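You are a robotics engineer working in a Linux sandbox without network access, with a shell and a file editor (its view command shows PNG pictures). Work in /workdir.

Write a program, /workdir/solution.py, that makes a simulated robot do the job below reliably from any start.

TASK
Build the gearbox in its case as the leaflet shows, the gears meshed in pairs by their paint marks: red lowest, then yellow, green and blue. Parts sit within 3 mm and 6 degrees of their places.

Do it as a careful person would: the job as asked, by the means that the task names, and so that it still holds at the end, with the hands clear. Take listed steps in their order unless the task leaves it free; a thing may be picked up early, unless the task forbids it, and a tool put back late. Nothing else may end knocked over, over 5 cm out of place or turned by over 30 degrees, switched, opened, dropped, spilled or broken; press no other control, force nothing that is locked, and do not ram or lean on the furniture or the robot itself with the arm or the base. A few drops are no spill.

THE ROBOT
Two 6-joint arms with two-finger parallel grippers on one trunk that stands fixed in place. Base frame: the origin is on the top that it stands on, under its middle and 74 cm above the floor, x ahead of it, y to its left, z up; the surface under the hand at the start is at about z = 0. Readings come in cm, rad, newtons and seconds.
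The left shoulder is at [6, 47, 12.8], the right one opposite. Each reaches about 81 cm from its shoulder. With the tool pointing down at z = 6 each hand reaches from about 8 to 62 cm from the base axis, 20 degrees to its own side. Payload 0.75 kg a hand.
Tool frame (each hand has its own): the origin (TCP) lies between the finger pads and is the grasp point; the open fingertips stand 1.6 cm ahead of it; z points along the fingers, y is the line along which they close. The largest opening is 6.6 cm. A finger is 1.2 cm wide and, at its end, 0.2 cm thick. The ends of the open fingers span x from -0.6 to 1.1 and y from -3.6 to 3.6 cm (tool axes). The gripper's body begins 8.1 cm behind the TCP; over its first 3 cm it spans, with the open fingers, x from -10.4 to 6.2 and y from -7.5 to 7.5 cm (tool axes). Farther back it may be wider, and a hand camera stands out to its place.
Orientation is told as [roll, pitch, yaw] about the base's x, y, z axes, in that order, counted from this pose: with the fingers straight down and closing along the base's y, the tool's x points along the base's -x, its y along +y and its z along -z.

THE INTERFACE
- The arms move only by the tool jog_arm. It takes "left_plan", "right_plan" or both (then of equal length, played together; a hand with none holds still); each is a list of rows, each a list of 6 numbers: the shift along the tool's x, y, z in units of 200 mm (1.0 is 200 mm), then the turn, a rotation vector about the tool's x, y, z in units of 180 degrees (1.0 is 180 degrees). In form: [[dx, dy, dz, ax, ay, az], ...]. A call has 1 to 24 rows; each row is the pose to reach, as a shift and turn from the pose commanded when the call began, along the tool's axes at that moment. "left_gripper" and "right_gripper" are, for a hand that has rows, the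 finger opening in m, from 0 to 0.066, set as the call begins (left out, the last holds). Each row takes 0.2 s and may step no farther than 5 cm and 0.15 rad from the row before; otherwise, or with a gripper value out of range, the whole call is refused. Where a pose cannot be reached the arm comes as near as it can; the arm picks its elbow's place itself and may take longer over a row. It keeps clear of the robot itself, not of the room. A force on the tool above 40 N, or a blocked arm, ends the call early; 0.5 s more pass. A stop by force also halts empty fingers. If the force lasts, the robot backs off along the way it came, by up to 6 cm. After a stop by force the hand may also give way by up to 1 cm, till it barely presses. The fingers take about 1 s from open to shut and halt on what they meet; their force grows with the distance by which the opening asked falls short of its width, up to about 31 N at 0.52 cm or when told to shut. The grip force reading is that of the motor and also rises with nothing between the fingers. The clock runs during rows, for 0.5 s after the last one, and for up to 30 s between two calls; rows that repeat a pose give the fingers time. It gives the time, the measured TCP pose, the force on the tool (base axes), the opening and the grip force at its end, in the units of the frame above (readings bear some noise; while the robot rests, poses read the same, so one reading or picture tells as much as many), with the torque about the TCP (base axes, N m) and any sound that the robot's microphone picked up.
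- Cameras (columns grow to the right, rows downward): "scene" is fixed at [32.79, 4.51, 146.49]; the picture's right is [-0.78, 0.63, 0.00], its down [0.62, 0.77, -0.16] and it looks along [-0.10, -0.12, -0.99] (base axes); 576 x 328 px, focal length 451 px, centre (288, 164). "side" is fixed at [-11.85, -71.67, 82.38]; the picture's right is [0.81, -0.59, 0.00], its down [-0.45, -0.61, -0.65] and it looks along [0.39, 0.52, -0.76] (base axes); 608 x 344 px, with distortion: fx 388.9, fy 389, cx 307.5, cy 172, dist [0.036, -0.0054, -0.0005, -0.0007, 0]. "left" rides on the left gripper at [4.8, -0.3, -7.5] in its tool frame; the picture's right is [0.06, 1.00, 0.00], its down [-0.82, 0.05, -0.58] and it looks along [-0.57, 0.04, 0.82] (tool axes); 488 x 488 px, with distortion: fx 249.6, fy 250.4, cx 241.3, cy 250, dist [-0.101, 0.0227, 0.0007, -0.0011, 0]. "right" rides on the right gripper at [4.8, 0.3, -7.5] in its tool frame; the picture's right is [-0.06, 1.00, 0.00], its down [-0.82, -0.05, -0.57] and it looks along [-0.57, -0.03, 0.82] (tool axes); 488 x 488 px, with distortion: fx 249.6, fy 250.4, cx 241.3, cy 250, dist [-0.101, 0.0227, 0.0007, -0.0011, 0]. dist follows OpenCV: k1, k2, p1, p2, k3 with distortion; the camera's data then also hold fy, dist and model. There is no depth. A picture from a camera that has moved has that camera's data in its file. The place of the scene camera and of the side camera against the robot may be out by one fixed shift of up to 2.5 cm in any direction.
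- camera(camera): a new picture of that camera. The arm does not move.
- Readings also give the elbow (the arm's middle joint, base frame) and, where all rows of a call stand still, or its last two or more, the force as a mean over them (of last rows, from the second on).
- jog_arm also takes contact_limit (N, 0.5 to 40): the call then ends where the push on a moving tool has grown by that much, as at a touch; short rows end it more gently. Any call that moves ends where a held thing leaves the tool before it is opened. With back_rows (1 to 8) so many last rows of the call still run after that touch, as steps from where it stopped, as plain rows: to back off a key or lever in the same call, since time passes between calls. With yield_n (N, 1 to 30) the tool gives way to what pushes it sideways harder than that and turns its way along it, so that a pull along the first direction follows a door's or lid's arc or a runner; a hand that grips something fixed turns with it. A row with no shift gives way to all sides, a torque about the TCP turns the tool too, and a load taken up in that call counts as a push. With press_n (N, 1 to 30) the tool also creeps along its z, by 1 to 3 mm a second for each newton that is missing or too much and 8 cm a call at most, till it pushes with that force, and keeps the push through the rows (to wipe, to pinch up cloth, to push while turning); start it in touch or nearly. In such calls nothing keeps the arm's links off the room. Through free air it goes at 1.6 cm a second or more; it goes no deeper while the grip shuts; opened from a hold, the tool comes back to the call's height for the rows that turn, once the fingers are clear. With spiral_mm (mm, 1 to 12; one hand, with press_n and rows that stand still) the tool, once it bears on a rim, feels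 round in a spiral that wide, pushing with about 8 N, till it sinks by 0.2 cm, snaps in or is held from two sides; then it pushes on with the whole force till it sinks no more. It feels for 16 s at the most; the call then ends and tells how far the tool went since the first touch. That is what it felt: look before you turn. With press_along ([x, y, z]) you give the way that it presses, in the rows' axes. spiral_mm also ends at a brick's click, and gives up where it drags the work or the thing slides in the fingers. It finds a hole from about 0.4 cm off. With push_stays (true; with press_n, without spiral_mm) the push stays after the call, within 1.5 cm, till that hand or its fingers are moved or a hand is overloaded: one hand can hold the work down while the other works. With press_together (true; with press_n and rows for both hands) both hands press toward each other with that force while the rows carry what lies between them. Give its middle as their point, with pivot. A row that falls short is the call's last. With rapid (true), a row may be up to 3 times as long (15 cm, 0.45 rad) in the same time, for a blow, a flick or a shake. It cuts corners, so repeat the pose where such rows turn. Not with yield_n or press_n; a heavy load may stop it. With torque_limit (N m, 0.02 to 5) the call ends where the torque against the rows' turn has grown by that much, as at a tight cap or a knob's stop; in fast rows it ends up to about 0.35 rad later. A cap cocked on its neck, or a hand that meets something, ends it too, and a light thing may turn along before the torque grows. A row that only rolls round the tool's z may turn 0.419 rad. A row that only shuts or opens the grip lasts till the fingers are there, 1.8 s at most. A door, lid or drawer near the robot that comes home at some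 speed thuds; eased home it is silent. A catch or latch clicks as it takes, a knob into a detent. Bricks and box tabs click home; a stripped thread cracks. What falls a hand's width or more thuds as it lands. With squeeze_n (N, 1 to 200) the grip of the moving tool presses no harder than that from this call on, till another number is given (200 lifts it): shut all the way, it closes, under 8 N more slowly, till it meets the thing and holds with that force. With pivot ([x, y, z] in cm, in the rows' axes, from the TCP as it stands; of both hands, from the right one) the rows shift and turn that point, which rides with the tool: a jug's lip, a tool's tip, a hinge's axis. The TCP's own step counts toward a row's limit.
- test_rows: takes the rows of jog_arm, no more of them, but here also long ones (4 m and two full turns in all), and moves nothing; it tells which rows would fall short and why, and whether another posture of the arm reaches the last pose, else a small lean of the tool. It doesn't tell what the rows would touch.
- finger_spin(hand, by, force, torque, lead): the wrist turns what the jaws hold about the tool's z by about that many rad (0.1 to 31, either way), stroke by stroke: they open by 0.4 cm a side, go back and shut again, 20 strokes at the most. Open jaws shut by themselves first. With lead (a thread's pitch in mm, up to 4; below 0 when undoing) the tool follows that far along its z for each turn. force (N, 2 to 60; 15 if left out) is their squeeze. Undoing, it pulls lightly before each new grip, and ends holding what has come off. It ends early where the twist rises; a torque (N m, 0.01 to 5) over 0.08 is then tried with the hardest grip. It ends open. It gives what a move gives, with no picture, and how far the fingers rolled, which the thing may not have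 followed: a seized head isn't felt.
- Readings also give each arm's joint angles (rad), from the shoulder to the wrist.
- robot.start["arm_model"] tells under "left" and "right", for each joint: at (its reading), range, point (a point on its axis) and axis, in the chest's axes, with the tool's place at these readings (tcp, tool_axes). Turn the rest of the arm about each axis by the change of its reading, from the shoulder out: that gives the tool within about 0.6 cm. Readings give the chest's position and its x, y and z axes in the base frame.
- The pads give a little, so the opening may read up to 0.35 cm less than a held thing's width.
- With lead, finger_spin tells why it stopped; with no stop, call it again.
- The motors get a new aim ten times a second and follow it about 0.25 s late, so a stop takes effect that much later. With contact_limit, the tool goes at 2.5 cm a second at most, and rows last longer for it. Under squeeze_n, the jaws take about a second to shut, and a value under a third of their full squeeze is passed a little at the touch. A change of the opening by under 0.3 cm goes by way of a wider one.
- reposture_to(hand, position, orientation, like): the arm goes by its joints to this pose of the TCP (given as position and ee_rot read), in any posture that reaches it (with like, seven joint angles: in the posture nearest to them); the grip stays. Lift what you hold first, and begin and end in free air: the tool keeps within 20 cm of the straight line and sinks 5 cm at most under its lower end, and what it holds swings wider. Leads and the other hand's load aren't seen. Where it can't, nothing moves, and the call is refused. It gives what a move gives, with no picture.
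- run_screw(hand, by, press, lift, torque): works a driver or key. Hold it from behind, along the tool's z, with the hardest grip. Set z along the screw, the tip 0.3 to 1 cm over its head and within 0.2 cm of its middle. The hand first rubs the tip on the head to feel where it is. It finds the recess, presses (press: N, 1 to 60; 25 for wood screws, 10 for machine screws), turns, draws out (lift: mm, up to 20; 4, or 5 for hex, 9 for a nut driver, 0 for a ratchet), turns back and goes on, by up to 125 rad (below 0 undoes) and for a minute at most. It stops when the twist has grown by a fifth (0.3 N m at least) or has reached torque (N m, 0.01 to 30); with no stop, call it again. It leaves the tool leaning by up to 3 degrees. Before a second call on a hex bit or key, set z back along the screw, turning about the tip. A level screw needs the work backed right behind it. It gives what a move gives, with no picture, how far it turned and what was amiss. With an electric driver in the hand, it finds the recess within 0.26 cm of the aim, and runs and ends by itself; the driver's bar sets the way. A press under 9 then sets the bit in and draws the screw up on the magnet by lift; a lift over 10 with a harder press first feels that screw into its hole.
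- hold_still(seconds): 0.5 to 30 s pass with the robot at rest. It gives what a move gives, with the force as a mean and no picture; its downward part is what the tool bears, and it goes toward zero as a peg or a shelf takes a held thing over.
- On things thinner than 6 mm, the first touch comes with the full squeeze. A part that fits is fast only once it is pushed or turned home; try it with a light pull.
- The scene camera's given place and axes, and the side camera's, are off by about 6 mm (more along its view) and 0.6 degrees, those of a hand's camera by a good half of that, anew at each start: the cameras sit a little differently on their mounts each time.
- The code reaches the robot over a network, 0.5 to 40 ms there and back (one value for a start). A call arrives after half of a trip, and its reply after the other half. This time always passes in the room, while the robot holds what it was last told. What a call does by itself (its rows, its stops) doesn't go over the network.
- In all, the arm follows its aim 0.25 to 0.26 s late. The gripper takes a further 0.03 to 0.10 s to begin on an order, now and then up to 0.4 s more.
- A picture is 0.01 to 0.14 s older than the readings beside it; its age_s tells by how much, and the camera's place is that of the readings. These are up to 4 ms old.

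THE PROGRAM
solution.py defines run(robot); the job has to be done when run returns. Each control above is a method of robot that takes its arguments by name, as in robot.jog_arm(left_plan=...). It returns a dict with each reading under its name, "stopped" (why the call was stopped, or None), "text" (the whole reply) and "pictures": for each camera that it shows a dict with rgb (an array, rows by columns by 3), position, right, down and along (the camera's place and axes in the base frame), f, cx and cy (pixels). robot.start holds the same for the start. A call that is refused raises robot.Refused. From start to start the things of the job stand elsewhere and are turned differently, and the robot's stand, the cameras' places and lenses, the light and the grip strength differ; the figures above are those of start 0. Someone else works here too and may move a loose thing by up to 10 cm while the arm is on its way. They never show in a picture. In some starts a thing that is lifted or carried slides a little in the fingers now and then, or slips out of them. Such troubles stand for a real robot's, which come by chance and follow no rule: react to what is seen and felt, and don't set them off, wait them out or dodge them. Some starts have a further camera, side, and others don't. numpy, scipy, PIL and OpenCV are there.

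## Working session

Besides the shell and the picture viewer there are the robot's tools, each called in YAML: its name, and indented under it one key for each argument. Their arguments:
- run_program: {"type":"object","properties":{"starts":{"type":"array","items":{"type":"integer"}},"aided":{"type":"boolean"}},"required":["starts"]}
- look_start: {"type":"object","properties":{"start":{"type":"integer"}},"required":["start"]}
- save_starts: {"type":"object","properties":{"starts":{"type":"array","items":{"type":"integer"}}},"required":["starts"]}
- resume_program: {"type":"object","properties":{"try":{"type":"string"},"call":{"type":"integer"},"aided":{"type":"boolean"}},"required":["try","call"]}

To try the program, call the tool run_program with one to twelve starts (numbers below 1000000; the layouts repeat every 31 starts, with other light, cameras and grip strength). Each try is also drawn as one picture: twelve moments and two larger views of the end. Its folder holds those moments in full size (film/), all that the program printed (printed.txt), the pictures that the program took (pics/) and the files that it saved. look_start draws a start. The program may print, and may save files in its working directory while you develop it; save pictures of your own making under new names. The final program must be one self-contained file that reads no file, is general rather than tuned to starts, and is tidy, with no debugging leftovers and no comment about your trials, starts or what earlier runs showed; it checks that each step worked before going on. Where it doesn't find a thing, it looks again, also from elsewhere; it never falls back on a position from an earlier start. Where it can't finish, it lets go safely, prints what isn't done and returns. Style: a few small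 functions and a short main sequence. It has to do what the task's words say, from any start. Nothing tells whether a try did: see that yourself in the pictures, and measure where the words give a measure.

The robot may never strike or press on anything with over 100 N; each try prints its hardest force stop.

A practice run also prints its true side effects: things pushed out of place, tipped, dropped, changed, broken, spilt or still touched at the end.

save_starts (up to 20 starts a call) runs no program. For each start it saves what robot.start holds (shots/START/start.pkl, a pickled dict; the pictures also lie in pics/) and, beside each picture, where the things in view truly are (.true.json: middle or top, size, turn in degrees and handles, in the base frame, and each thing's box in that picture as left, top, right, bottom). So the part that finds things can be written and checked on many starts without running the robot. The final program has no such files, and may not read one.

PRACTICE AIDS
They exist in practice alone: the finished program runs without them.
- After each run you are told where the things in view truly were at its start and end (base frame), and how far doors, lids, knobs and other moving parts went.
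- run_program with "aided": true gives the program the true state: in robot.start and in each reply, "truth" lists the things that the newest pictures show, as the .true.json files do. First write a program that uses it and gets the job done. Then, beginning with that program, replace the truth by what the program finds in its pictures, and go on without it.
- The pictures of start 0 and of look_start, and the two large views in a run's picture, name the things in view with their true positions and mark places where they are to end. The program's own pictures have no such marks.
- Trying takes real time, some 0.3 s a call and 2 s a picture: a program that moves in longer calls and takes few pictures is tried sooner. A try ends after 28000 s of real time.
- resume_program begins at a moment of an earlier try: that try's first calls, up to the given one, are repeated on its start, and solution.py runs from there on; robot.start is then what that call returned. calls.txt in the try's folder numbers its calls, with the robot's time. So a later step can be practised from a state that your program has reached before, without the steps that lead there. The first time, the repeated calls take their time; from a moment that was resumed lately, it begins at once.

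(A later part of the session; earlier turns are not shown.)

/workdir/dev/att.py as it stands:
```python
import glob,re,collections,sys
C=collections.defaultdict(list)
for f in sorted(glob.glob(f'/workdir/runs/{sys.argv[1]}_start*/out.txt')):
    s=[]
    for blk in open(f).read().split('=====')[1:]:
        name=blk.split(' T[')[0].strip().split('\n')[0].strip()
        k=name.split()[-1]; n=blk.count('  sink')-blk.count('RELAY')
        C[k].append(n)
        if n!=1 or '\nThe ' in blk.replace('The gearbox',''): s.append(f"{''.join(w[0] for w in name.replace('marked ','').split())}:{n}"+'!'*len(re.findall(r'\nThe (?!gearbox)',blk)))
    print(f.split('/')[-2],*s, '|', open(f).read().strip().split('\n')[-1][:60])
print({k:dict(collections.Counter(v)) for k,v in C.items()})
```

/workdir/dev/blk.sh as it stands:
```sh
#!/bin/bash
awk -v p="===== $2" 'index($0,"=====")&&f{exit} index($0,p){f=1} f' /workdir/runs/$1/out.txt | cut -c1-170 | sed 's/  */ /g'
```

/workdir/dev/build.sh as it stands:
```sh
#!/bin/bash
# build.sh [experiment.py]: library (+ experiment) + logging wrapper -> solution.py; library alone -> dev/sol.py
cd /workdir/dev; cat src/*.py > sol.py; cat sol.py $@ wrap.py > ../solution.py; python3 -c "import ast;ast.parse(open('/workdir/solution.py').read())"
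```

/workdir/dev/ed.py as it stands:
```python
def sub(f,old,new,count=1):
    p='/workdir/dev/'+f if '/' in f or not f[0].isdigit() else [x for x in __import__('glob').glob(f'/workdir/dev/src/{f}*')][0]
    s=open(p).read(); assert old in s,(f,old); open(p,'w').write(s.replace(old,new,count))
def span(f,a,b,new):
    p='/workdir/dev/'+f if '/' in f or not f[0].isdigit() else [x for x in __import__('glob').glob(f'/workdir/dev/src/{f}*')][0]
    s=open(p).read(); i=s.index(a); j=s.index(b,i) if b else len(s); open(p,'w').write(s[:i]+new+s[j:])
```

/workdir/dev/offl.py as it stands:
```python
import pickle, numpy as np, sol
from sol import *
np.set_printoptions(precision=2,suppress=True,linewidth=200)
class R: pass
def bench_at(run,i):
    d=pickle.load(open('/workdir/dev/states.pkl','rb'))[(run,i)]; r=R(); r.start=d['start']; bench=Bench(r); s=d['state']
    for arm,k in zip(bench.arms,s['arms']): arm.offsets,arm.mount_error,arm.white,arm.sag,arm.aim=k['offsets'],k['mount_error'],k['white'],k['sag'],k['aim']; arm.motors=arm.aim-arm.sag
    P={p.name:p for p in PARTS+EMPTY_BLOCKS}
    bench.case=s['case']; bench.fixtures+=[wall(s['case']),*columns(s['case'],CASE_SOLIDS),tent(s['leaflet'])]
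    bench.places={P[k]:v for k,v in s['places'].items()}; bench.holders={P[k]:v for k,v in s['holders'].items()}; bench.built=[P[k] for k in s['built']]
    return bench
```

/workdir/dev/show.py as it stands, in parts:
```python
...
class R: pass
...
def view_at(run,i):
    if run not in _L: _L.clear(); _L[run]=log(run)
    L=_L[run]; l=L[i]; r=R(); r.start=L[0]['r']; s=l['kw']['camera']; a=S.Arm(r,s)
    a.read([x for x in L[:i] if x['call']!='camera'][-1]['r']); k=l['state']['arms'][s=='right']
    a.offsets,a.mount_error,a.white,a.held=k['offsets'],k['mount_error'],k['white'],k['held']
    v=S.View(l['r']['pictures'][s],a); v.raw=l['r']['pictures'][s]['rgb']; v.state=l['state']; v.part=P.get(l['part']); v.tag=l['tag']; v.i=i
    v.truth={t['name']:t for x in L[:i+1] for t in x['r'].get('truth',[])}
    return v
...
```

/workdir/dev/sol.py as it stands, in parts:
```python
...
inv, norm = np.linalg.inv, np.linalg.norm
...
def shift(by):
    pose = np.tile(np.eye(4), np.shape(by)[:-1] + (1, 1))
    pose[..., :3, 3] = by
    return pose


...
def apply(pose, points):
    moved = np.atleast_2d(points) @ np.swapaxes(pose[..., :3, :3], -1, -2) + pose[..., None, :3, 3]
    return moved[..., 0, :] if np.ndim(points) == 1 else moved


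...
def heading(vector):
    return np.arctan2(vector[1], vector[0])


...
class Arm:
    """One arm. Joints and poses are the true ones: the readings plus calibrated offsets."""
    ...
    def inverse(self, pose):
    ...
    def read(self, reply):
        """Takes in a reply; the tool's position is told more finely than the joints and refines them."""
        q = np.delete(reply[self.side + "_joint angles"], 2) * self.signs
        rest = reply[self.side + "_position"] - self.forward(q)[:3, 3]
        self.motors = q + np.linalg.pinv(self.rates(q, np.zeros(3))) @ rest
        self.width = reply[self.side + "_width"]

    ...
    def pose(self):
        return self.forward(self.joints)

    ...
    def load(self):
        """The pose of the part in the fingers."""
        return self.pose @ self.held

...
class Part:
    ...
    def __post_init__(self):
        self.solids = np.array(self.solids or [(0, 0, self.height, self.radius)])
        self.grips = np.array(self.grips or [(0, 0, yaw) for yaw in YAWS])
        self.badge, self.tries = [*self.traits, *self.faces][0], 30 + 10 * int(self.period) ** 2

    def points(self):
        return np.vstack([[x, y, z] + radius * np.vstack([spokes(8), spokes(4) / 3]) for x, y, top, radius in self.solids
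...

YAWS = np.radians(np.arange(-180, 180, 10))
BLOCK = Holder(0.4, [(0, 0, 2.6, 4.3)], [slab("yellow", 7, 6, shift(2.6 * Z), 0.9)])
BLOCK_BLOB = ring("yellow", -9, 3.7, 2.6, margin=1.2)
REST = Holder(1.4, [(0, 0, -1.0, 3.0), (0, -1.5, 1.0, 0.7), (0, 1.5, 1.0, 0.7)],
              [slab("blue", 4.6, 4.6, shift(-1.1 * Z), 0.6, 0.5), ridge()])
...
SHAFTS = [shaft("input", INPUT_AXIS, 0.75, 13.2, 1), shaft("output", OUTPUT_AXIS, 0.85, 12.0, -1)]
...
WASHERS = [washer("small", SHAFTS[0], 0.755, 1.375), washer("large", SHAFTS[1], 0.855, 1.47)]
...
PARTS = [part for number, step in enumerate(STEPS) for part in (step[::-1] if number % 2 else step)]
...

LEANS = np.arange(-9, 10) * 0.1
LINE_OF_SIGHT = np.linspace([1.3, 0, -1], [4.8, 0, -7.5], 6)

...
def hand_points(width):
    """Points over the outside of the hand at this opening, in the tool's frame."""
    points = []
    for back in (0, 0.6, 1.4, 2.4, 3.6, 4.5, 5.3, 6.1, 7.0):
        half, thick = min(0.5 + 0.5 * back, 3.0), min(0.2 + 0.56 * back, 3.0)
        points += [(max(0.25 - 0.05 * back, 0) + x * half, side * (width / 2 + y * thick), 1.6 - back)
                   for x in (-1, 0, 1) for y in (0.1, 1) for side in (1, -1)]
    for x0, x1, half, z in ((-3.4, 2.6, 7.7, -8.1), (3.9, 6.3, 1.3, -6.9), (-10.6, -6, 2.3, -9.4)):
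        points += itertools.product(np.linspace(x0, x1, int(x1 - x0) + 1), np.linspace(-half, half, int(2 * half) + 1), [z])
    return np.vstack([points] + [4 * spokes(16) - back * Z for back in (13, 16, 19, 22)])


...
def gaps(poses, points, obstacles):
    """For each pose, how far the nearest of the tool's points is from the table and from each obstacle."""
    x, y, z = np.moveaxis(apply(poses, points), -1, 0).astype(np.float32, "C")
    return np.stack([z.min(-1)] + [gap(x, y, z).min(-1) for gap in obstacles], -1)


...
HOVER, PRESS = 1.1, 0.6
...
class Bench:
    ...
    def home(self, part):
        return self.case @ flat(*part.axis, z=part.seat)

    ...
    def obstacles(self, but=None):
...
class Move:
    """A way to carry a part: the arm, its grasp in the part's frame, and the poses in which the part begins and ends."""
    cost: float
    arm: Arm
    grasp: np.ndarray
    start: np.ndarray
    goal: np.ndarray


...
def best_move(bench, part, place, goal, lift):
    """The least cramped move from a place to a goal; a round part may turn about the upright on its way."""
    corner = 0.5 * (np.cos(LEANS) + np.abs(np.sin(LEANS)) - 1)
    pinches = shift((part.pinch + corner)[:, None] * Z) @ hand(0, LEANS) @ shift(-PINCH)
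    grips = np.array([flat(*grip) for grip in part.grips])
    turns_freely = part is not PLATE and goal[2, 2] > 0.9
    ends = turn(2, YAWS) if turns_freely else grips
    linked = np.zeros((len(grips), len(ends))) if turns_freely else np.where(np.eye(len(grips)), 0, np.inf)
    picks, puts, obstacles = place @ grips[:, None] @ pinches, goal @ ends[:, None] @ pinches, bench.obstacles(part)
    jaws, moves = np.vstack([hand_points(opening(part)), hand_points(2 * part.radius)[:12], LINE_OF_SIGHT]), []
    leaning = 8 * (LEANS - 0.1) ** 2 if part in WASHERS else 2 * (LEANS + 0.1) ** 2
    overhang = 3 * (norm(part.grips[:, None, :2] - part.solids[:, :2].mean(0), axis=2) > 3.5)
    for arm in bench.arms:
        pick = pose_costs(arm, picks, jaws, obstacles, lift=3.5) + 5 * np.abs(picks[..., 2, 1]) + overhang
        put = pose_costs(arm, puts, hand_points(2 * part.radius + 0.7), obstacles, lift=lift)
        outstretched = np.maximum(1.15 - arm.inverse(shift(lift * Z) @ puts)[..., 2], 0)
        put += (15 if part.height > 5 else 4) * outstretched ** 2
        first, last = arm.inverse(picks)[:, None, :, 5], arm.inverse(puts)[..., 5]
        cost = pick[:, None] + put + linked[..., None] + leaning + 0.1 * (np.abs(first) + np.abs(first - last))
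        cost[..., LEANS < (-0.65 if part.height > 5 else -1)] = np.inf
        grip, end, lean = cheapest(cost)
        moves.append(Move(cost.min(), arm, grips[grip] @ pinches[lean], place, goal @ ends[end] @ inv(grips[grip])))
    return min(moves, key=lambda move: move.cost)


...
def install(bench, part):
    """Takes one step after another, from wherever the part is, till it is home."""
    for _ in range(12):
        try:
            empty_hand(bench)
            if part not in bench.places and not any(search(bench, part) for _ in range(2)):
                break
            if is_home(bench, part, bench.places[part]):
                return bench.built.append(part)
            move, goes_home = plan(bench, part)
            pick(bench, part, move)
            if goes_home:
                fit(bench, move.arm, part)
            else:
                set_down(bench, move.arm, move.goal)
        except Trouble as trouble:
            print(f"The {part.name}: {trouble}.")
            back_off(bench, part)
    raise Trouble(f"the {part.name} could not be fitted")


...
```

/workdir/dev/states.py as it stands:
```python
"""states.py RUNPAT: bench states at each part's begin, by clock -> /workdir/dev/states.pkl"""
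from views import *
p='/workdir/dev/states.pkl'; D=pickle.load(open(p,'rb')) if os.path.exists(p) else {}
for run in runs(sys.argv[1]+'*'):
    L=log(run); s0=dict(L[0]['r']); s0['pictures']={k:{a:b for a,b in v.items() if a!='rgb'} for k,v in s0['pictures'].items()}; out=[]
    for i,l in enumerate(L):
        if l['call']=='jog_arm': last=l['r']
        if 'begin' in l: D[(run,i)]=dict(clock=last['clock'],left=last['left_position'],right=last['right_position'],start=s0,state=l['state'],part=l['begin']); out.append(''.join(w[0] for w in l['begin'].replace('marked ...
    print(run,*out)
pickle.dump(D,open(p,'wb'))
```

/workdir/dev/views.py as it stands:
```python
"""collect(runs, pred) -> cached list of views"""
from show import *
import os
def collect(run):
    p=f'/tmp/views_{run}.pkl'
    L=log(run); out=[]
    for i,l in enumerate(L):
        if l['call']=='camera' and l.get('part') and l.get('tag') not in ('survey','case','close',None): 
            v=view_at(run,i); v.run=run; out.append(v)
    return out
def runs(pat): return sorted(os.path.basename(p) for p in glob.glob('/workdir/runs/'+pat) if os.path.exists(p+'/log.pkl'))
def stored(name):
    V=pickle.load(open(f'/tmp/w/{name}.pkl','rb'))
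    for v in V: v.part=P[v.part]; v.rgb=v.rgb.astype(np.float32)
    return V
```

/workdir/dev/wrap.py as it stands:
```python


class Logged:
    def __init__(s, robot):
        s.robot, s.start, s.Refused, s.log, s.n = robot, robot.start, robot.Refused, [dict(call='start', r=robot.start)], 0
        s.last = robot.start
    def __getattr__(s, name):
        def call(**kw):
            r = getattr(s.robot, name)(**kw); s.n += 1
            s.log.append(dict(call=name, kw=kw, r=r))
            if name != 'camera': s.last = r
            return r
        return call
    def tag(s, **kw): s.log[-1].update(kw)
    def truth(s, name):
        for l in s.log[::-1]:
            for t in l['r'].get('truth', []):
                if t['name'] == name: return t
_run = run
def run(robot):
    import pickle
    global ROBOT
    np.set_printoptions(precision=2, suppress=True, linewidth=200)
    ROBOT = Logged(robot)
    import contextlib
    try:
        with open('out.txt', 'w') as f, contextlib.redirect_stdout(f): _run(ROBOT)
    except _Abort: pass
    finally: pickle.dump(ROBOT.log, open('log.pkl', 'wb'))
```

```bash
cd /workdir/dev; cp -r src /tmp/src_034; python3 att.py 034; ./blk.sh 034_start143 "green marked input" | tail -3; ./blk.sh 034_start151 "input shaft" | grep -v "see" | head -30;  ./blk.sh 034_start151 "red marked input" | grep -v "see hover" | head -60
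```

```text
034_start125 | The gearbox is built.
034_start126 | The gearbox is built.
034_start127 gig:1! bp:-1!! | The gearbox is built.
034_start130 | The gearbox is built.
034_start131 sbb:1! lbb:2! yog:2 yig:1! | The gearbox is built.
034_start133 gog:1! | The gearbox is built.
034_start134 lbb:2! | The gearbox is built.
034_start136 | The gearbox is built.
034_start143 | The gearbox is built.
034_start149 | The gearbox is built.
034_start151 rig:23!!!! | The red marked input gear: it does not go home.
034_start154 bp:1! | The gearbox is built.
{'bearing': {1: 22, 2: 2}, 'shaft': {1: 24}, 'gear': {1: 87, 2: 1, 23: 1}, 'washer': {1: 22}, 'drum': {1: 11}, 'plate': {1: 10, -1: 1}}
[416 687s] sink [ 7.08 6.87 6.51 5.94 5.62 4.86 3.93 3.1 2.29 1.49 0.8 0.03 -0.06] T[31.9, 2.4, 9.5] tilt 0 z[8.6, 10.3]
 see fit 0.63 [-0.1 -0.05 0. ] 
[419 690s] DONE gig T[31.9, 2.4, 9.5] tilt 0 z[8.6, 10.3]
[202 314s] ===== input shaft T[41.9, 7.8, 7.0] tilt 0 z[0.4, 13.6]
[202 314s] plan right lean -0.6 roll 1.6 cost 0.9 home
[207 321s] settle 1 [-0.09 -0. 0.33] T[41.9, 7.8, 7.0] tilt 0 z[0.4, 13.6]
[214 333s] settle 5 [0.09 0.12 0.2 ] T[41.9, 7.8, 7.0] tilt 0 z[0.4, 13.6]
[216 334s] closed 1.41 T[41.9, 7.7, 7.0] tilt 0 z[0.4, 13.6]
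[228 353s] settle 5 [-0.07 0.01 -0.04] T[31.7, -12.8, 12.8] tilt 0 z[6.2, 19.4]
[240 376s] sink [4.25 3.84 3.58 3.29 3.04 2.72 1.95 1.16 0.52 0.07 0.07] T[31.9, -12.8, 8.5] tilt 1 z[1.8, 15.1]
[243 379s] DONE is T[32.0, -12.8, 8.4] tilt 0 z[1.8, 15.0]
[243 379s] ===== red marked input gear T[30.5, 0.1, 0.9] tilt 0 z[0.0, 1.7]
[243 379s] plan right lean -0.2 roll 2.6 cost 3.1 home
[248 388s] settle 1 [0.19 0.05 0.18] T[30.5, 0.1, 0.9] tilt 0 z[0.0, 1.7]
[254 397s] settle 4 [ 0.07 -0.03 0.11] T[30.5, 0.1, 0.9] tilt 0 z[0.0, 1.7]
[256 398s] closed 3.39 T[30.6, 0.1, 0.9] tilt 0 z[0.0, 1.7]
 see fit 0.98 [0. 0. 0.] 
 see fit 0.98 [-0.05 0. 0.06] [-0.01 0.02 -0. ]
 see fit 0.98 [-0.04 0. 0.05] [-0.01 0.01 -0. ]
[264 411s] settle 3 [-0.08 -0.01 -0.07] T[31.8, -12.7, 16.9] tilt 0 z[16.0, 17.8]
[283 450s] sink [10.34 10.03 9.67 9.23 8.8 7.9 6.94 5.93 4.93 4.09 3.1 2.21 1.2 0.59 0.59 0.58 0.58 0.58] T[32.0, -12.8, 6.7] tilt 1 z[5.8, 7.6]
 see fit 0.97 [-0.01 0. 0.01] 
 see fit 0.98 [-0.04 0. 0.05] [-0.01 0.01 0. ]
 see fit 0.98 [-0.05 0. 0.05] [-0. 0.02 0. ]
 see fit 0.97 [ 0.02 -0. -0.02] 
 see fit 0.98 [-0.06 0. 0.07] [-0. 0.02 0. ]
 see fit 0.98 [-0.05 0. 0.06] [-0. 0.02 0. ]
[289 457s] settle 1 [-0.03 -0.03 -0.06] T[31.8, -12.7, 16.9] tilt 0 z[16.1, 17.8]
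[308 496s] sink [10.35 10.09 9.63 9.41 8.9 7.93 6.97 6.07 5.16 4.13 3.07 2.24 1.35 0.62 0.6 0.6 0.59 0.59] T[32.0, -12.8, 6.7] tilt 1 z[5.8, 7.6]
 see fit 0.97 [-0.02 0. 0.02] 
 see fit 0.98 [-0.06 0. 0.06] [-0. 0.01 0. ]
 see fit 0.97 [ 0.04 0. -0.05] [ 0.01 -0.01 0. ]
 see fit 0.98 [ 0.01 -0. -0.01] 
 see fit 0.98 [-0.05 0. 0.07] [-0.01 0.02 -0. ]
 see fit 0.98 [-0.02 0. 0.02] [-0.03 0.02 0. ]
[314 503s] settle 1 [-0.03 0.01 0.04] T[31.9, -12.8, 17.0] tilt 0 z[16.2, 17.9]
[333 541s] sink [10.42 10.26 9.81 9.5 9.03 8.01 7.06 6.07 5.18 4.2 3.22 2.27 1.38 0.6 0.59 0.59 0.59 0.58] T[32.0, -12.8, 6.7] tilt 1 z[5.8, 7.6]
 see fit 0.98 [-0.01 0. 0.01] 
 see fit 0.98 [-0.06 0. 0.07] [-0.01 0.01 0. ]
 see fit 0.98 [-0.05 0. 0.05] [-0. 0.01 0. ]
 see fit 0.98 [-0. 0. 0.] 
 see fit 0.98 [-0.05 0. 0.05] [-0.01 0.02 -0. ]
 see fit 0.98 [-0.05 0. 0.06] [-0.01 0.02 -0. ]
[339 548s] settle 1 [-0.03 -0.05 0.14] T[32.0, -12.6, 17.1] tilt 0 z[16.2, 18.0]
[351 572s] sink [10.68 10.1 9.69 9.78 9.78 9.58 8.97 8.96 8.91 8.89 8.84] T[32.2, -12.4, 15.0] tilt 16 z[13.7, 16.4]
 see fit 0.89 [-0.65 0.01 0.6 ] 
 see fit 0.99 [-0.33 0.01 0.17] [-0.01 -0.26 -0.01]
 see fit 0.99 [-0.28 0. 0.1 ] [-0.02 -0.3 -0.01]
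 see fit 0.97 [-0.02 0. 0.04] 
 see fit 0.97 [-0.01 0. 0.01] [-0. -0.01 -0. ]
 see fit 0.97 [-0.01 -0. 0.02] [ 0.01 -0.01 -0. ]
[357 578s] settle 1 [ 0.02 -0.03 0.08] T[32.1, -12.8, 17.0] tilt 2 z[16.1, 17.9]
[376 617s] sink [10.46 10.24 9.76 9.5 8.96 8.12 7.09 6.13 5.28 4.11 3.35 2.48 1.5 0.87 0.87 0.87 0.87 0.87] T[32.0, -12.7, 6.9] tilt 1 z[6.0, 7.8]
 see fit 0.97 [ 0.04 -0. -0.03] 
 see fit 0.97 [ 0.03 -0. -0. ] [0. 0.01 0. ]
 see fit 0.97 [ 0.03 -0.01 0. ] [0.01 0.02 0. ]
The red marked input gear: it does not go home.
[379 620s] closed 3.39 T[32.0, -12.7, 16.6] tilt 0 z[15.7, 17.5]
[383 628s] settle 1 [-0.01 -0.11 -0.05] T[15.2, -4.2, 1.7] tilt 1 z[0.9, 2.6]
[388 637s] sink [1.8 1.48 1.29 1.3 ] T[15.2, -3.8, 1.0] tilt 1 z[0.1, 1.8]
[390 640s] plan right lean -0.2 roll 2.6 cost 2.6 home
[395 646s] settle 1 [-0.17 0.02 0.01] T[15.3, -3.8, 0.9] tilt 0 z[0.0, 1.7]
[401 656s] settle 4 [-0.05 0.05 0.11] T[15.3, -3.8, 0.9] tilt 0 z[0.0, 1.7]
[403 657s] closed 3.39 T[15.4, -3.9, 0.9] tilt 0 z[0.0, 1.7]
 see fit 0.97 [ 0.01 -0.01 -0.01] 
 see fit 0.98 [-0.05 -0. 0.05] [ 0.01 0.02 -0. ]
 see fit 0.98 [-0.05 -0. 0.06] [ 0.01 0.02 -0. ]
[411 671s] settle 3 [0. 0.07 0.03] T[31.9, -12.6, 17.0] tilt 1 z[16.1, 17.9]
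[430 710s] sink [10.35 10.09 9.75 9.28 8.38 7.37 6.52 5.52 4.57 3.58 2.72 1.69 0.82 0.6 0.6 0.61 0.59 0.6 ] T[32.0, -12.8, 6.7] tilt 2 z[5.8, 7.6]
 see fit 0.97 [-0.01 -0. 0.01] 
 see fit 0.97 [-0.05 0. 0.06] [-0.01 0.02 0. ]
```

```bash
cd /workdir/dev; python3 states.py 034 >/dev/null; cat > /tmp/t1.py <<'E'
from offl import *
P={p.name:p for p in PARTS}; p=P['red marked input gear']
b=bench_at('034_start151',243); lift=p.entry-p.seat+HOVER+0.2
m=best_move(b,p,b.places[p],b.home(p),lift)
T=m.goal@m.grasp; print(m.cost,m.arm.side,T,heading(-T[:3,0]))
g=gaps(T,hand_points(4.1),b.obstacles(p)); print(np.sort(g)[:5],np.argsort(g)[:5],len(b.fixtures))
top=apply(b.home(SHAFTS[1]),[0,0,12.]); print('shaft top in tool',apply(inv(T),top))
import views
v=views.view_at('034_start151',285 if views.log('034_start151')[285]['call']=='camera' else 286)
L=views.log('034_start151'); a=m.arm; a.read(L[282]['r']); print(a.pose, apply(inv(a.pose),top), L[282]['r']['right_wrist_force'],L[282]['r']['right_torque'])
g=gaps(a.pose,hand_points(3.4),b.obstacles(p)); print(np.sort(g)[:5],np.argsort(g)[:5])
top=apply(b.home(SHAFTS[0]),[0,0,13.2]); print('own shaft top in tool',apply(inv(a.pose),top))
E
PYTHONPATH=$PYTHONPATH:. python3 /tmp/t1.py; ls ../runs/034_start151/film; grep -n "" ../runs/034_start151/calls.txt | sed -n 280,284p
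```

```text
3.1230739050867626 right [[  0.     1.    -0.    32.17]
 [  0.98  -0.    -0.2  -12.95]
 [ -0.2    0.    -0.98   7.22]
 [  0.     0.     0.     1.  ]] -1.5751473121301816
[0.29 0.43 1.2  1.64 1.85] [45 48  9 10 11] 20
shaft top in tool [-5.59  0.   -5.58]
[[ -0.154   0.987   0.043  32.291]
 [  0.972   0.159  -0.172 -12.954]
 [ -0.177   0.015  -0.984   7.894]
 [  0.      0.      0.      1.   ]] [-5.264 -0.747 -5.068] [1.1, 2.8, 13.9] [-0.05, 0.31, -0.23]
[0.775 0.93  1.421 1.754 1.858] [48 45 47 46  9]
own shaft top in tool [-1.202 -0.008 -7.005]
00_0s.png
01_47s.png
02_91s.png
03_171s.png
04_239s.png
05_367s.png
06_509s.png
07_738s.png
08_862s.png
09_1065s.png
10_1246s.png
11_1486s.png
280:280 445.1 s jog_arm
281:281 447.2 s jog_arm
282:282 449.3 s jog_arm
283:283 450.0 s jog_arm
284:284 452.7 s jog_arm
```

View /workdir/runs/034_start151/film.png

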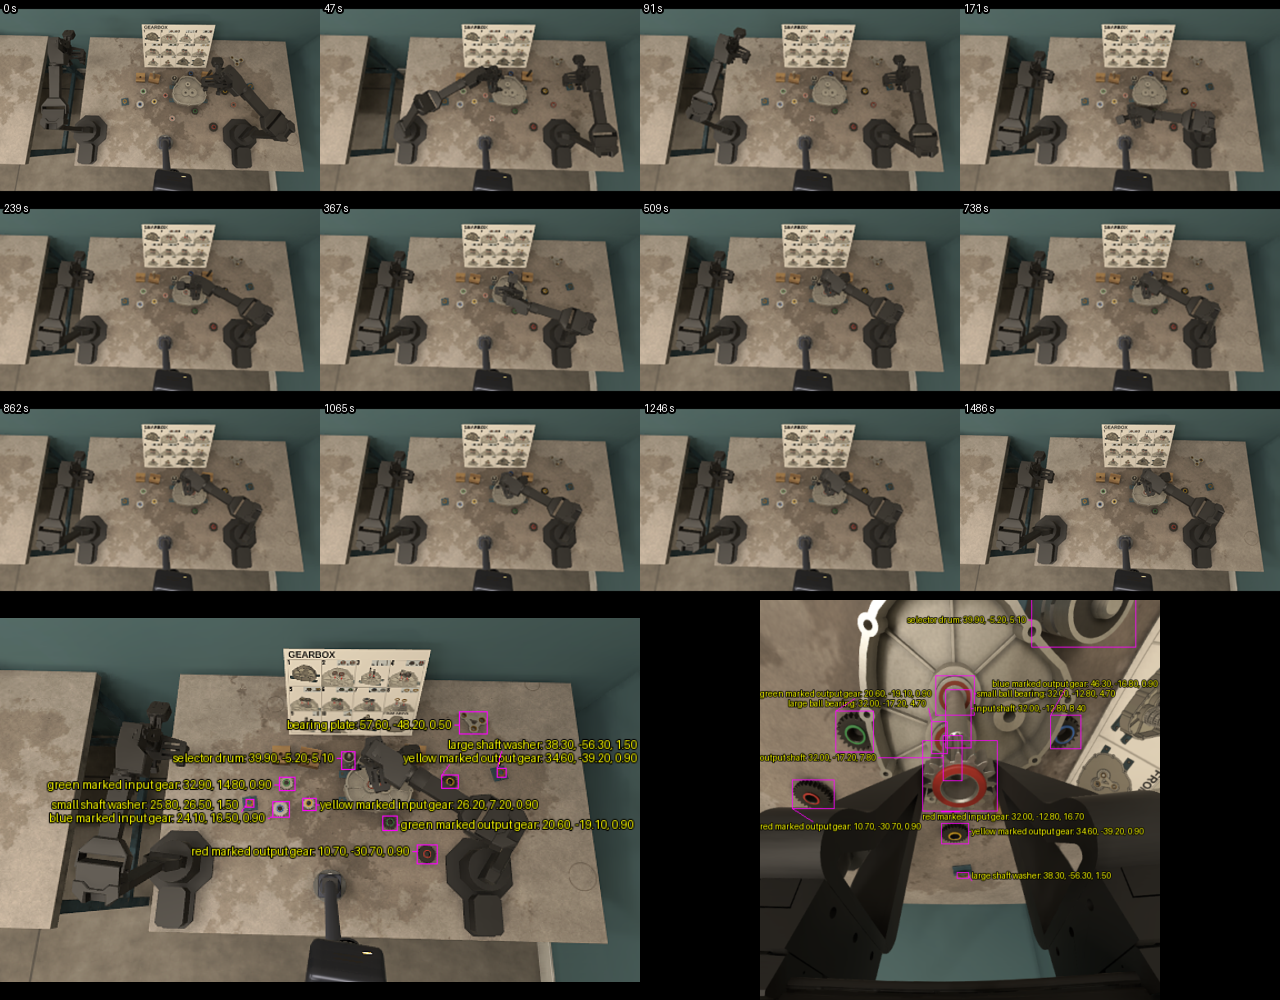

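```bash
cd /workdir/dev; cat > x38.py <<'E'
"""own shaft's top in the tool frame at the end of each sink of the low gears"""
from views import *
np.set_printoptions(precision=2,suppress=True,linewidth=200)
rows=[]
for run in sum((runs(p+'*') for p in sys.argv[1:]),[]):
    L=log(run); T={}; part=st=None; r=R(); r.start=L[0]['r']; arms={s:S.Arm(r,s) for s in('left','right')}
    for i,l in enumerate(L[:-1]):
        T.update({t['name']:t for t in l['r'].get('truth',[])})
        if 'begin' in l: part,st=P[l['begin']],l['state']
        if part is None or part.name not in('red marked input gear','red marked output gear','yellow marked input gear') or l['call']!='jog_arm': continue
        s='left' if 'left_plan' in l['kw'] else 'right'; nx=L[i+1].get('kw',{})
        if len(l['kw'][s+'_plan'])==8 and len(nx.get(s+'_plan',[]))==1 and s+'_gripper' not in nx and 5.5<T[part.name]['centre'][2]<9:
            a=arms[s]; a.offsets=st['arms'][s=='right']['offsets']; a.read(l['r'])
            top=S.apply(S.inv(a.pose)@st['case'],[*part.axis,part.entry])
            rows.append((part.name[0]+part.name.split()[2][0],round(top[2],2),round(top[0],2),round(top[1],2),run[1:3]+'/'+run[9:],round(float(np.arcsin(a.pose[2,0])),2),round(T[part.name]['centre'][2]-0.9-part.seat,1)))
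import itertools
for k,g in itertools.groupby(sorted(rows),key=lambda r:r[0]):
    g=list(g); print(k,len(g)); print(*[' '.join(map(str,r[1:])) for r in g[:38 if k=='ri' else 8]],sep='\n')
E
python3 x38.py 022 027 030 033 034
```

```text
ri 72
-7.47 -2.28 0.23 33/90 -0.28 -0.0
-7.38 -2.42 0.11 34/126 -0.31 -0.0
-7.36 -2.44 0.05 27/44 -0.31 -0.0
-7.35 -2.22 0.18 33/59 -0.28 -0.0
-7.34 -2.57 0.04 27/42 -0.32 -0.0
-7.3 -2.53 0.07 22/42 -0.31 -0.0
-7.28 -2.45 0.09 34/143 -0.31 -0.0
-7.19 -1.71 -0.09 27/48 -0.21 0.3
-7.09 -2.29 0.12 30/65 -0.31 -0.0
-7.09 0.79 0.17 34/151 0.08 0.8
-7.08 -3.33 0.0 30/67 -0.42 -0.0
-7.04 -2.96 -0.02 27/51 -0.4 -0.0
-7.04 -2.34 0.13 34/136 -0.32 0.2
-7.02 -1.15 0.15 34/151 -0.17 0.7
-7.02 -1.1 0.13 34/151 -0.16 0.6
-7.0 -3.35 0.09 33/88 -0.42 -0.0
-7.0 -3.13 -0.1 30/56 -0.42 -0.0
-7.0 -1.2 -0.01 34/151 -0.18 0.6
-7.0 -1.19 -0.04 34/151 -0.18 0.6
-7.0 -1.18 0.18 34/151 -0.17 0.6
-6.99 -1.32 0.04 34/151 -0.18 0.6
-6.99 -1.29 -0.03 34/151 -0.18 0.5
-6.99 -1.25 0.04 34/151 -0.18 0.5
-6.98 -3.31 0.09 27/36 -0.41 -0.0
-6.98 -1.36 -0.04 34/151 -0.19 0.5
-6.98 -1.19 -0.02 34/151 -0.18 0.6
-6.97 -1.36 -0.02 34/151 -0.18 0.6
-6.97 -1.33 -0.04 34/151 -0.18 0.6
-6.97 -1.29 -0.01 34/151 -0.18 0.5
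-6.96 -1.33 -0.09 34/151 -0.19 0.6
-6.96 -1.33 0.02 34/151 -0.18 0.5
-6.96 -1.31 -0.03 34/151 -0.18 0.5
-6.96 -1.3 0.01 34/151 -0.18 0.5
-6.95 -1.36 -0.05 34/151 -0.18 0.7
-6.72 -4.02 0.07 34/154 -0.51 -0.0
-6.7 -3.89 0.09 22/33 -0.52 -0.0
-6.67 -4.16 0.12 34/131 -0.51 -0.0
-6.66 -4.04 0.1 30/47 -0.52 -0.0
ro 54
-6.5 -1.23 -0.03 27/52 -0.21 -0.0
-6.46 -1.3 -0.09 27/49 -0.21 -0.0
-6.46 -1.28 -0.11 33/80 -0.21 -0.0
-6.43 -1.39 -0.05 22/41 -0.22 -0.0
-6.42 -1.35 0.03 30/60 -0.21 -0.0
-6.42 -1.3 -0.08 33/59 -0.21 -0.0
-6.41 -1.4 -0.05 33/70 -0.21 -0.0
-6.39 -1.99 -0.21 34/133 -0.32 -0.0
yi 53
-6.18 0.82 -0.25 33/90 0.09 -0.0
-6.17 0.84 -0.2 33/59 0.09 -0.0
-6.14 0.1 0.04 33/60 -0.01 -0.0
-6.09 0.82 -0.12 33/76 0.09 -0.0
-6.08 -0.62 0.08 34/125 -0.12 -0.0
-6.07 -1.34 0.02 27/48 -0.21 -0.0
-6.06 -1.18 -0.04 34/154 -0.2 -0.0
-6.05 -1.31 0.06 30/67 -0.2 -0.0
```

```bash
cd /workdir/dev; cat > /tmp/e3.py <<'E'
from ed import *
sub('60','''((-3.4, 2.6, 7.7, -8.1), (3.9''','''((-3.4, 2.6, 7.7, -8.1), (-1.3, 1.7, 1.0, -7.1), (3.9''')
sub('50','''        self.badge, self.tries = [*self.traits, *self.faces][0], 30 + 10 * int(self.period) ** 2
''','''        self.badge, self.tries = [*self.traits, *self.faces][0], 30 + 10 * int(self.period) ** 2
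        self.lean_costs = 8 * (LEANS - 0.1) ** 2 if self.holder is REST else 2 * (LEANS + 0.1) ** 2
''')
sub('50','''YAWS = np.radians(np.arange(-180, 180, 10))
''','''YAWS, LEANS = np.radians(np.arange(-180, 180, 10)), np.arange(-9, 10) * 0.1
''')
sub('60','''LEANS = np.arange(-9, 10) * 0.1
''','')
sub('70','''    leaning = 8 * (LEANS - 0.1) ** 2 if part in WASHERS else 2 * (LEANS + 0.1) ** 2
''','')
sub('70',''' + leaning + ''',''' + part.lean_costs + ''')
sub('70','''Move(cost.min(), arm, grips''','''Move(cost.min(), arm, lean, grips''')
sub('70','''    arm: Arm
    grasp''','''    arm: Arm
    lean: int
    grasp''')
sub('70','''"""A way to carry a part: the arm, its grasp in the part's frame, and the poses in which the part begins and ends."""''','''"""A way to carry a part: the arm, which lean, the grasp in the part's frame, and the part's first and last pose."""''')
sub('80','''            if goes_home:
''','''            if goes_home:
                part.lean_costs[move.lean] += 1  # if it has to be done again, then rather another way
''')
E
PYTHONPATH=$PYTHONPATH:. python3 /tmp/e3.py && ./build.sh spy.py; cat > x39.py <<'E'
from offl import *
import offl, sys
D=pickle.load(open('states.pkl','rb')); seen={}
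offl.pickle=type('P',(),{'load':staticmethod(lambda f:D)})
P={p.name:p for p in PARTS}
for (run,i),d in sorted(D.items(),reverse=True):
    lay=int(run.split('start')[1])%31; p=P[d['part']]
    if not any(a in p.name for a in sys.argv[1:]) or p.name in seen.setdefault(lay,{}): continue
    b=bench_at(run,i); lift=p.entry-p.seat+HOVER+0.2
    if p not in b.places: continue
    m=best_move(b,p,b.places[p],b.home(p),lift)
    g=gaps(m.goal@m.grasp,hand_points(2*p.radius+.7),b.obstacles(p))
    seen[lay][p.name]='%s %4.1f %s %4.1f yaw %4.1f gap %.2f e%.2f'%(''.join(w[0] for w in p.name.split()),m.cost,m.arm.side[0],np.arcsin(m.grasp[2,0]),heading(-(m.goal@m.grasp)[:3,0]),g.min(),m.arm.inverse(shift(lift*Z)@m.goal@m.grasp)[2])
for lay in sorted(seen): print(lay,*sorted(seen[lay].values()),sep=' | ')
E
python3 x39.py red
```

```text
0 | rmig  2.5 l -0.5 yaw -1.4 gap 0.33 e0.96 | rmog  1.7 r  0.5 yaw -1.6 gap 1.15 e1.82
1 | rmig  2.3 l -0.5 yaw -1.6 gap 0.35 e1.49 | rmog  1.2 r -0.5 yaw  1.6 gap 1.20 e1.07
2 | rmig  2.7 l -0.5 yaw -1.6 gap 0.31 e1.62 | rmog  1.2 r -0.5 yaw  1.6 gap 1.20 e1.25
3 | rmig  2.2 l -0.5 yaw -1.7 gap 0.36 e1.33 | rmog  2.0 r -0.7 yaw  1.2 gap 1.20 e0.96
4 | rmig  2.3 l -0.5 yaw -1.7 gap 0.35 e1.16 | rmog  1.3 r -0.5 yaw  1.6 gap 1.20 e1.64
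5 | rmig  4.3 l -0.4 yaw -1.7 gap 0.39 e1.33 | rmog  1.2 r -0.5 yaw  1.6 gap 1.20 e1.06
6 | rmig  2.5 l -0.5 yaw -1.7 gap 0.38 e1.40 | rmog  1.2 r -0.5 yaw  1.6 gap 1.20 e1.06
7 | rmig  2.4 l -0.5 yaw -1.6 gap 0.37 e1.46 | rmog  1.2 r -0.5 yaw  1.6 gap 1.20 e1.07
8 | rmig  2.3 l -0.5 yaw -1.4 gap 0.35 e1.11 | rmog  1.7 r  0.5 yaw -1.6 gap 1.15 e1.16
9 | rmig  2.4 l -0.5 yaw -1.6 gap 0.35 e1.23 | rmog  1.7 r  0.5 yaw -1.6 gap 1.15 e1.68
10 | rmig  2.2 l -0.5 yaw -1.8 gap 0.38 e1.18 | rmog  1.2 r -0.5 yaw  1.6 gap 1.20 e1.31
11 | rmig  2.8 l -0.4 yaw -1.6 gap 0.34 e1.34 | rmog  1.4 r -0.5 yaw  1.6 gap 1.20 e1.46
12 | rmig  2.3 l -0.5 yaw -1.6 gap 0.37 e1.49 | rmog  1.2 r -0.5 yaw  1.6 gap 1.20 e1.09
13 | rmig  3.5 l -0.4 yaw -1.6 gap 0.35 e1.36 | rmog  1.2 r -0.5 yaw  1.6 gap 1.20 e1.46
14 | rmig  2.7 l -0.6 yaw -1.2 gap 0.36 e0.97 | rmog  1.3 r -0.5 yaw  1.6 gap 1.20 e1.62
15 | rmig  2.6 l -0.5 yaw -1.6 gap 0.32 e1.47 | rmog  1.3 r -0.5 yaw  1.4 gap 1.20 e1.10
16 | rmig  2.4 l -0.5 yaw -1.4 gap 0.36 e1.08 | rmog  1.2 r -0.5 yaw  1.6 gap 1.20 e1.09
17 | rmig  4.8 l -0.3 yaw -1.4 gap 0.14 e1.60 | rmog  1.2 r -0.5 yaw  1.6 gap 1.20 e1.40
18 | rmig  2.4 l -0.5 yaw -1.4 gap 0.37 e1.03 | rmog  1.4 r -0.5 yaw  1.6 gap 1.20 e1.50
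19 | rmig  4.0 l -0.4 yaw -1.6 gap 0.32 e1.34 | rmog  1.4 r -0.5 yaw  1.6 gap 1.20 e1.43
20 | rmig  2.3 l -0.5 yaw -1.6 gap 0.34 e1.04 | rmog  1.2 r -0.5 yaw  1.6 gap 1.20 e1.10
21 | rmig  2.3 l -0.5 yaw -1.6 gap 0.37 e1.58 | rmog  1.7 r -0.5 yaw  1.6 gap 1.20 e1.59
22 | rmig  2.2 l -0.6 yaw -1.6 gap 0.38 e1.08 | rmog  1.2 r -0.5 yaw  1.6 gap 1.20 e1.08
23 | rmig  4.2 l -0.6 yaw -1.6 gap 0.37 e1.12 | rmog  1.7 r  0.5 yaw -1.6 gap 1.15 e1.13
24 | rmig  2.2 l -0.5 yaw -1.4 gap 0.37 e1.11 | rmog  1.2 r -0.5 yaw  1.4 gap 1.20 e1.13
25 | rmig  2.3 l -0.5 yaw -1.6 gap 0.32 e1.06 | rmog  1.1 r -0.5 yaw  1.6 gap 1.20 e1.08
26 | rmig  2.3 l -0.5 yaw -1.4 gap 0.37 e1.07 | rmog  1.2 r -0.5 yaw  1.6 gap 1.20 e1.07
27 | rmig  3.7 l -0.7 yaw -1.2 gap 0.28 e0.98
28 | rmig  2.6 r -0.5 yaw -1.2 gap 0.32 e1.10 | rmog  1.3 r -0.5 yaw  1.6 gap 1.20 e1.91
29 | rmig  2.5 l -0.6 yaw -1.2 gap 0.36 e1.00 | rmog  1.3 r -0.5 yaw  1.6 gap 1.20 e1.61
30 | rmig  2.8 l -0.5 yaw -1.6 gap 0.33 e1.56 | rmog  1.9 r  0.5 yaw -1.6 gap 1.15 e1.64
```

```bash
cd /workdir/dev; ./blk.sh 034_start127 "bearing plate" | grep -v "see hover" | head -40; ./blk.sh 034_start131 "large ball" | grep -v "see" | head -24; ./blk.sh 034_start134 "large ball" | grep -v "see" | head -24; grep -h "^The" ../runs/034*/out.txt | cut -c1-100 | sort | uniq -c
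```

```text
[671 1092s] ===== bearing plate T[68.9, -22.9, 0.5] tilt 0 z[0.0, 0.9]
[671 1092s] plan right lean -0.9 roll -2.2 cost 2.6 RELAY
[680 1114s] settle 4 [0.08 0.01 0.25] T[68.3, -23.1, 0.5] tilt 0 z[0.0, 0.9]
[683 1117s] settle 1 [-0.09 0.06 0.01] T[67.9, -23.3, 0.5] tilt 0 z[0.0, 0.9]
The bearing plate: it is no longer where it was.
[707 1149s] find bp at [ 69.92 -24.63 0. ] 7 0.93 [ 65.9 -25.46 0.19] [0. 0. 1.] T[67.8, -23.4, 0.5] tilt 0 z[0.0, 0.9]
[707 1149s] plan right lean -0.8 roll -1.6 cost 1.8 RELAY
[713 1191s] settle 1 [-0.07 0.03 -0.02] T[67.6, -23.5, 0.5] tilt 0 z[0.0, 0.9]
[716 1194s] settle 1 [ 0.04 -0.03 -0.01] T[67.3, -23.6, 0.5] tilt 0 z[0.0, 0.9]
The bearing plate: it is no longer where it was.
[740 1225s] find bp at [ 68.44 -25.38 0. ] 7 0.86 [ 65.36 -25.79 0.12] [0. 0. 1.] T[67.2, -23.7, 0.5] tilt 0 z[0.0, 0.9]
[740 1225s] plan right lean -0.7 roll -2.0 cost 1.5 RELAY
[746 1267s] settle 1 [-0.12 0. -0.32] T[67.0, -23.8, 0.5] tilt 0 z[0.0, 0.9]
[750 1273s] settle 2 [0.01 0.01 0.14] T[66.7, -23.9, 0.5] tilt 0 z[0.0, 0.9]
[752 1274s] closed 3.06 T[66.6, -24.0, 0.5] tilt 0 z[0.0, 0.9]
[759 1291s] settle 2 [ 0. -0.12 -0.12] T[19.9, -0.3, 1.4] tilt 1 z[0.9, 1.9]
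[764 1301s] sink [1.9 1.53 1.09 0.99] T[19.9, 0.1, 0.5] tilt 1 z[0.0, 1.0]
[766 1303s] plan left lean -0.2 roll 0.3 cost 2.3 home
[774 1321s] settle 2 [ 0.08 -0.04 0.19] T[19.9, 0.1, 0.5] tilt 0 z[0.0, 0.9]
[777 1324s] settle 1 [0.07 0.04 0.03] T[19.9, 0.1, 0.5] tilt 0 z[0.0, 0.9]
[779 1326s] closed 3.06 T[20.0, 0.1, 0.5] tilt 0 z[0.0, 0.9]
 see fit 0.82 [ 0.04 0. -0.04] [-0. -0. -0.]
 see fit 0.82 [ 0.1 -0.01 -0.08] [ 0.01 -0.01 -0.01]
 see fit 0.81 [ 0.2 -0.03 -0.06] [ 0.07 -0.06 -0.01]
[786 1340s] settle 2 [-0.08 -0.07 -0. ] T[44.5, 9.9, 16.5] tilt 0 z[16.1, 17.0]
[795 1357s] sink [3.39 3.17 2.8 2.31 1.89 1.1 0.05 0.08] T[44.7, 10.0, 12.6] tilt 0 z[12.2, 13.1]
 see fit 0.64 [-0.01 0.02 -0.02] [-0. 0. 0.01]
 see fit 0.66 [-0.2 0.05 0.11] [0. 0.05 0.03]
 see fit 0.66 [-0.27 0.05 0.17] [-0. 0.06 0.03]
 see fit 0.65 [0.06 0.09 0. ] 
[799 1361s] DONE bp T[44.7, 10.0, 12.6] tilt 2 z[12.0, 13.2]
The gearbox is built.
[161 256s] ===== large ball bearing T[56.3, -28.3, 0.6] tilt 0 z[0.0, 1.1]
[161 256s] plan right lean -0.3 roll -0.7 cost 1.4 home
[167 268s] settle 1 [ 0.01 -0.09 -0.02] T[56.3, -28.3, 0.6] tilt 0 z[0.0, 1.1]
[170 271s] settle 1 [0.02 0.07 0. ] T[56.3, -28.3, 0.6] tilt 0 z[0.0, 1.1]
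[172 272s] closed 3.86 T[56.2, -28.2, 0.6] tilt 0 z[0.0, 1.1]
The large ball bearing: the right arm was stopped (stopped in row 8 (right hand): the held thing left the tool; the commanded pose is now the measured one).
[199 306s] find lbb at [ 55.82 -28.79 0. ] 7 0.91 [ 55.69 -28.32 -0.29] [0. 0. 1.] T[55.9, -27.9, 0.6] tilt 0 z[0.0, 1.1]
[199 306s] plan right lean -0.3 roll -0.7 cost 1.4 home
[205 324s] settle 2 [ 0.06 0.01 -0.09] T[55.9, -27.9, 0.6] tilt 0 z[0.0, 1.1]
[209 330s] settle 2 [ 0.03 -0.01 -0. ] T[55.9, -27.9, 0.6] tilt 0 z[0.0, 1.1]
[211 330s] closed 3.89 T[55.9, -27.8, 0.6] tilt 0 z[0.0, 1.1]
[219 345s] settle 2 [ 0.1 -0.04 -0.07] T[37.2, 2.8, 6.3] tilt 1 z[5.7, 6.9]
[232 371s] sink [0.8 0.92 0.74 0.54 0.54 0.36 0.28 0.27 0.26 0.27 0.3 0.3 ] T[37.0, 3.1, 5.1] tilt 13 z[3.9, 6.3]
[244 385s] settle 1 [-0.03 0.08 -0.21] T[37.1, 2.9, 6.1] tilt 0 z[5.5, 6.6]
[256 409s] sink [1.47 1.12 0.89 0.79 0.56 0.41 0.4 0.39 0.39 0.38 0.38] T[37.0, 2.8, 5.0] tilt 1 z[4.4, 5.6]
[260 412s] DONE lbb T[37.0, 2.8, 4.7] tilt 0 z[4.1, 5.2]
[133 217s] ===== large ball bearing T[32.5, -45.4, 0.6] tilt 0 z[0.0, 1.1]
[133 217s] plan right lean -0.1 roll -0.6 cost 1.2 home
[139 228s] settle 1 [ 0.09 -0.06 0.2 ] T[35.3, -39.4, 0.6] tilt 0 z[0.0, 1.1]
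The large ball bearing: it is no longer where it was.
[164 259s] find lbb at [ 32.25 -45.5 0. ] 7 0.93 [ 34.87 -39.64 -0.19] [0. 0. 1.] T[35.3, -39.4, 0.6] tilt 0 z[0.0, 1.1]
[164 259s] plan right lean -0.1 roll -0.6 cost 1.2 home
[169 274s] settle 1 [-0.02 -0.08 -0.02] T[35.3, -39.4, 0.6] tilt 0 z[0.0, 1.1]
[173 279s] settle 2 [ 0.01 0.04 -0.11] T[35.3, -39.4, 0.6] tilt 0 z[0.0, 1.1]
[175 280s] closed 3.9 T[35.2, -39.4, 0.6] tilt 0 z[0.0, 1.1]
[183 295s] settle 3 [ 0.01 0.04 -0.07] T[37.0, -2.1, 6.2] tilt 1 z[5.6, 6.8]
[196 321s] sink [1.28 1.05 0.91 0.58 0.57 0.52 0.4 0.32 0.31 0.3 0.27 0.3 ] T[37.0, -2.2, 5.0] tilt 9 z[4.0, 5.9]
[209 337s] settle 2 [ 0.06 -0.02 0.01] T[37.0, -2.3, 6.3] tilt 1 z[5.7, 6.9]
[222 364s] sink [1.18 1.09 1.12 0.94 0.72 0.43 0.38 0.38 0.39 0.38 0.38 0.36] T[37.0, -2.2, 4.9] tilt 0 z[4.4, 5.5]
[226 366s] DONE lbb T[37.0, -2.2, 4.7] tilt 0 z[4.1, 5.2]
      3 The bearing plate: it is no longer where it was.
     11 The gearbox is built.
      1 The green marked input gear: it is not in the fingers as it should be.
      1 The green marked output gear: it is no longer where it was.
      1 The large ball bearing: it is no longer where it was.
      1 The large ball bearing: the right arm was stopped (stopped in row 8 (right hand): the held thing lef
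      4 The red marked input gear: it does not go home.
      1 The small ball bearing: it is no longer where it was.
      1 The yellow marked input gear: it is not in the fingers as it should be.
```

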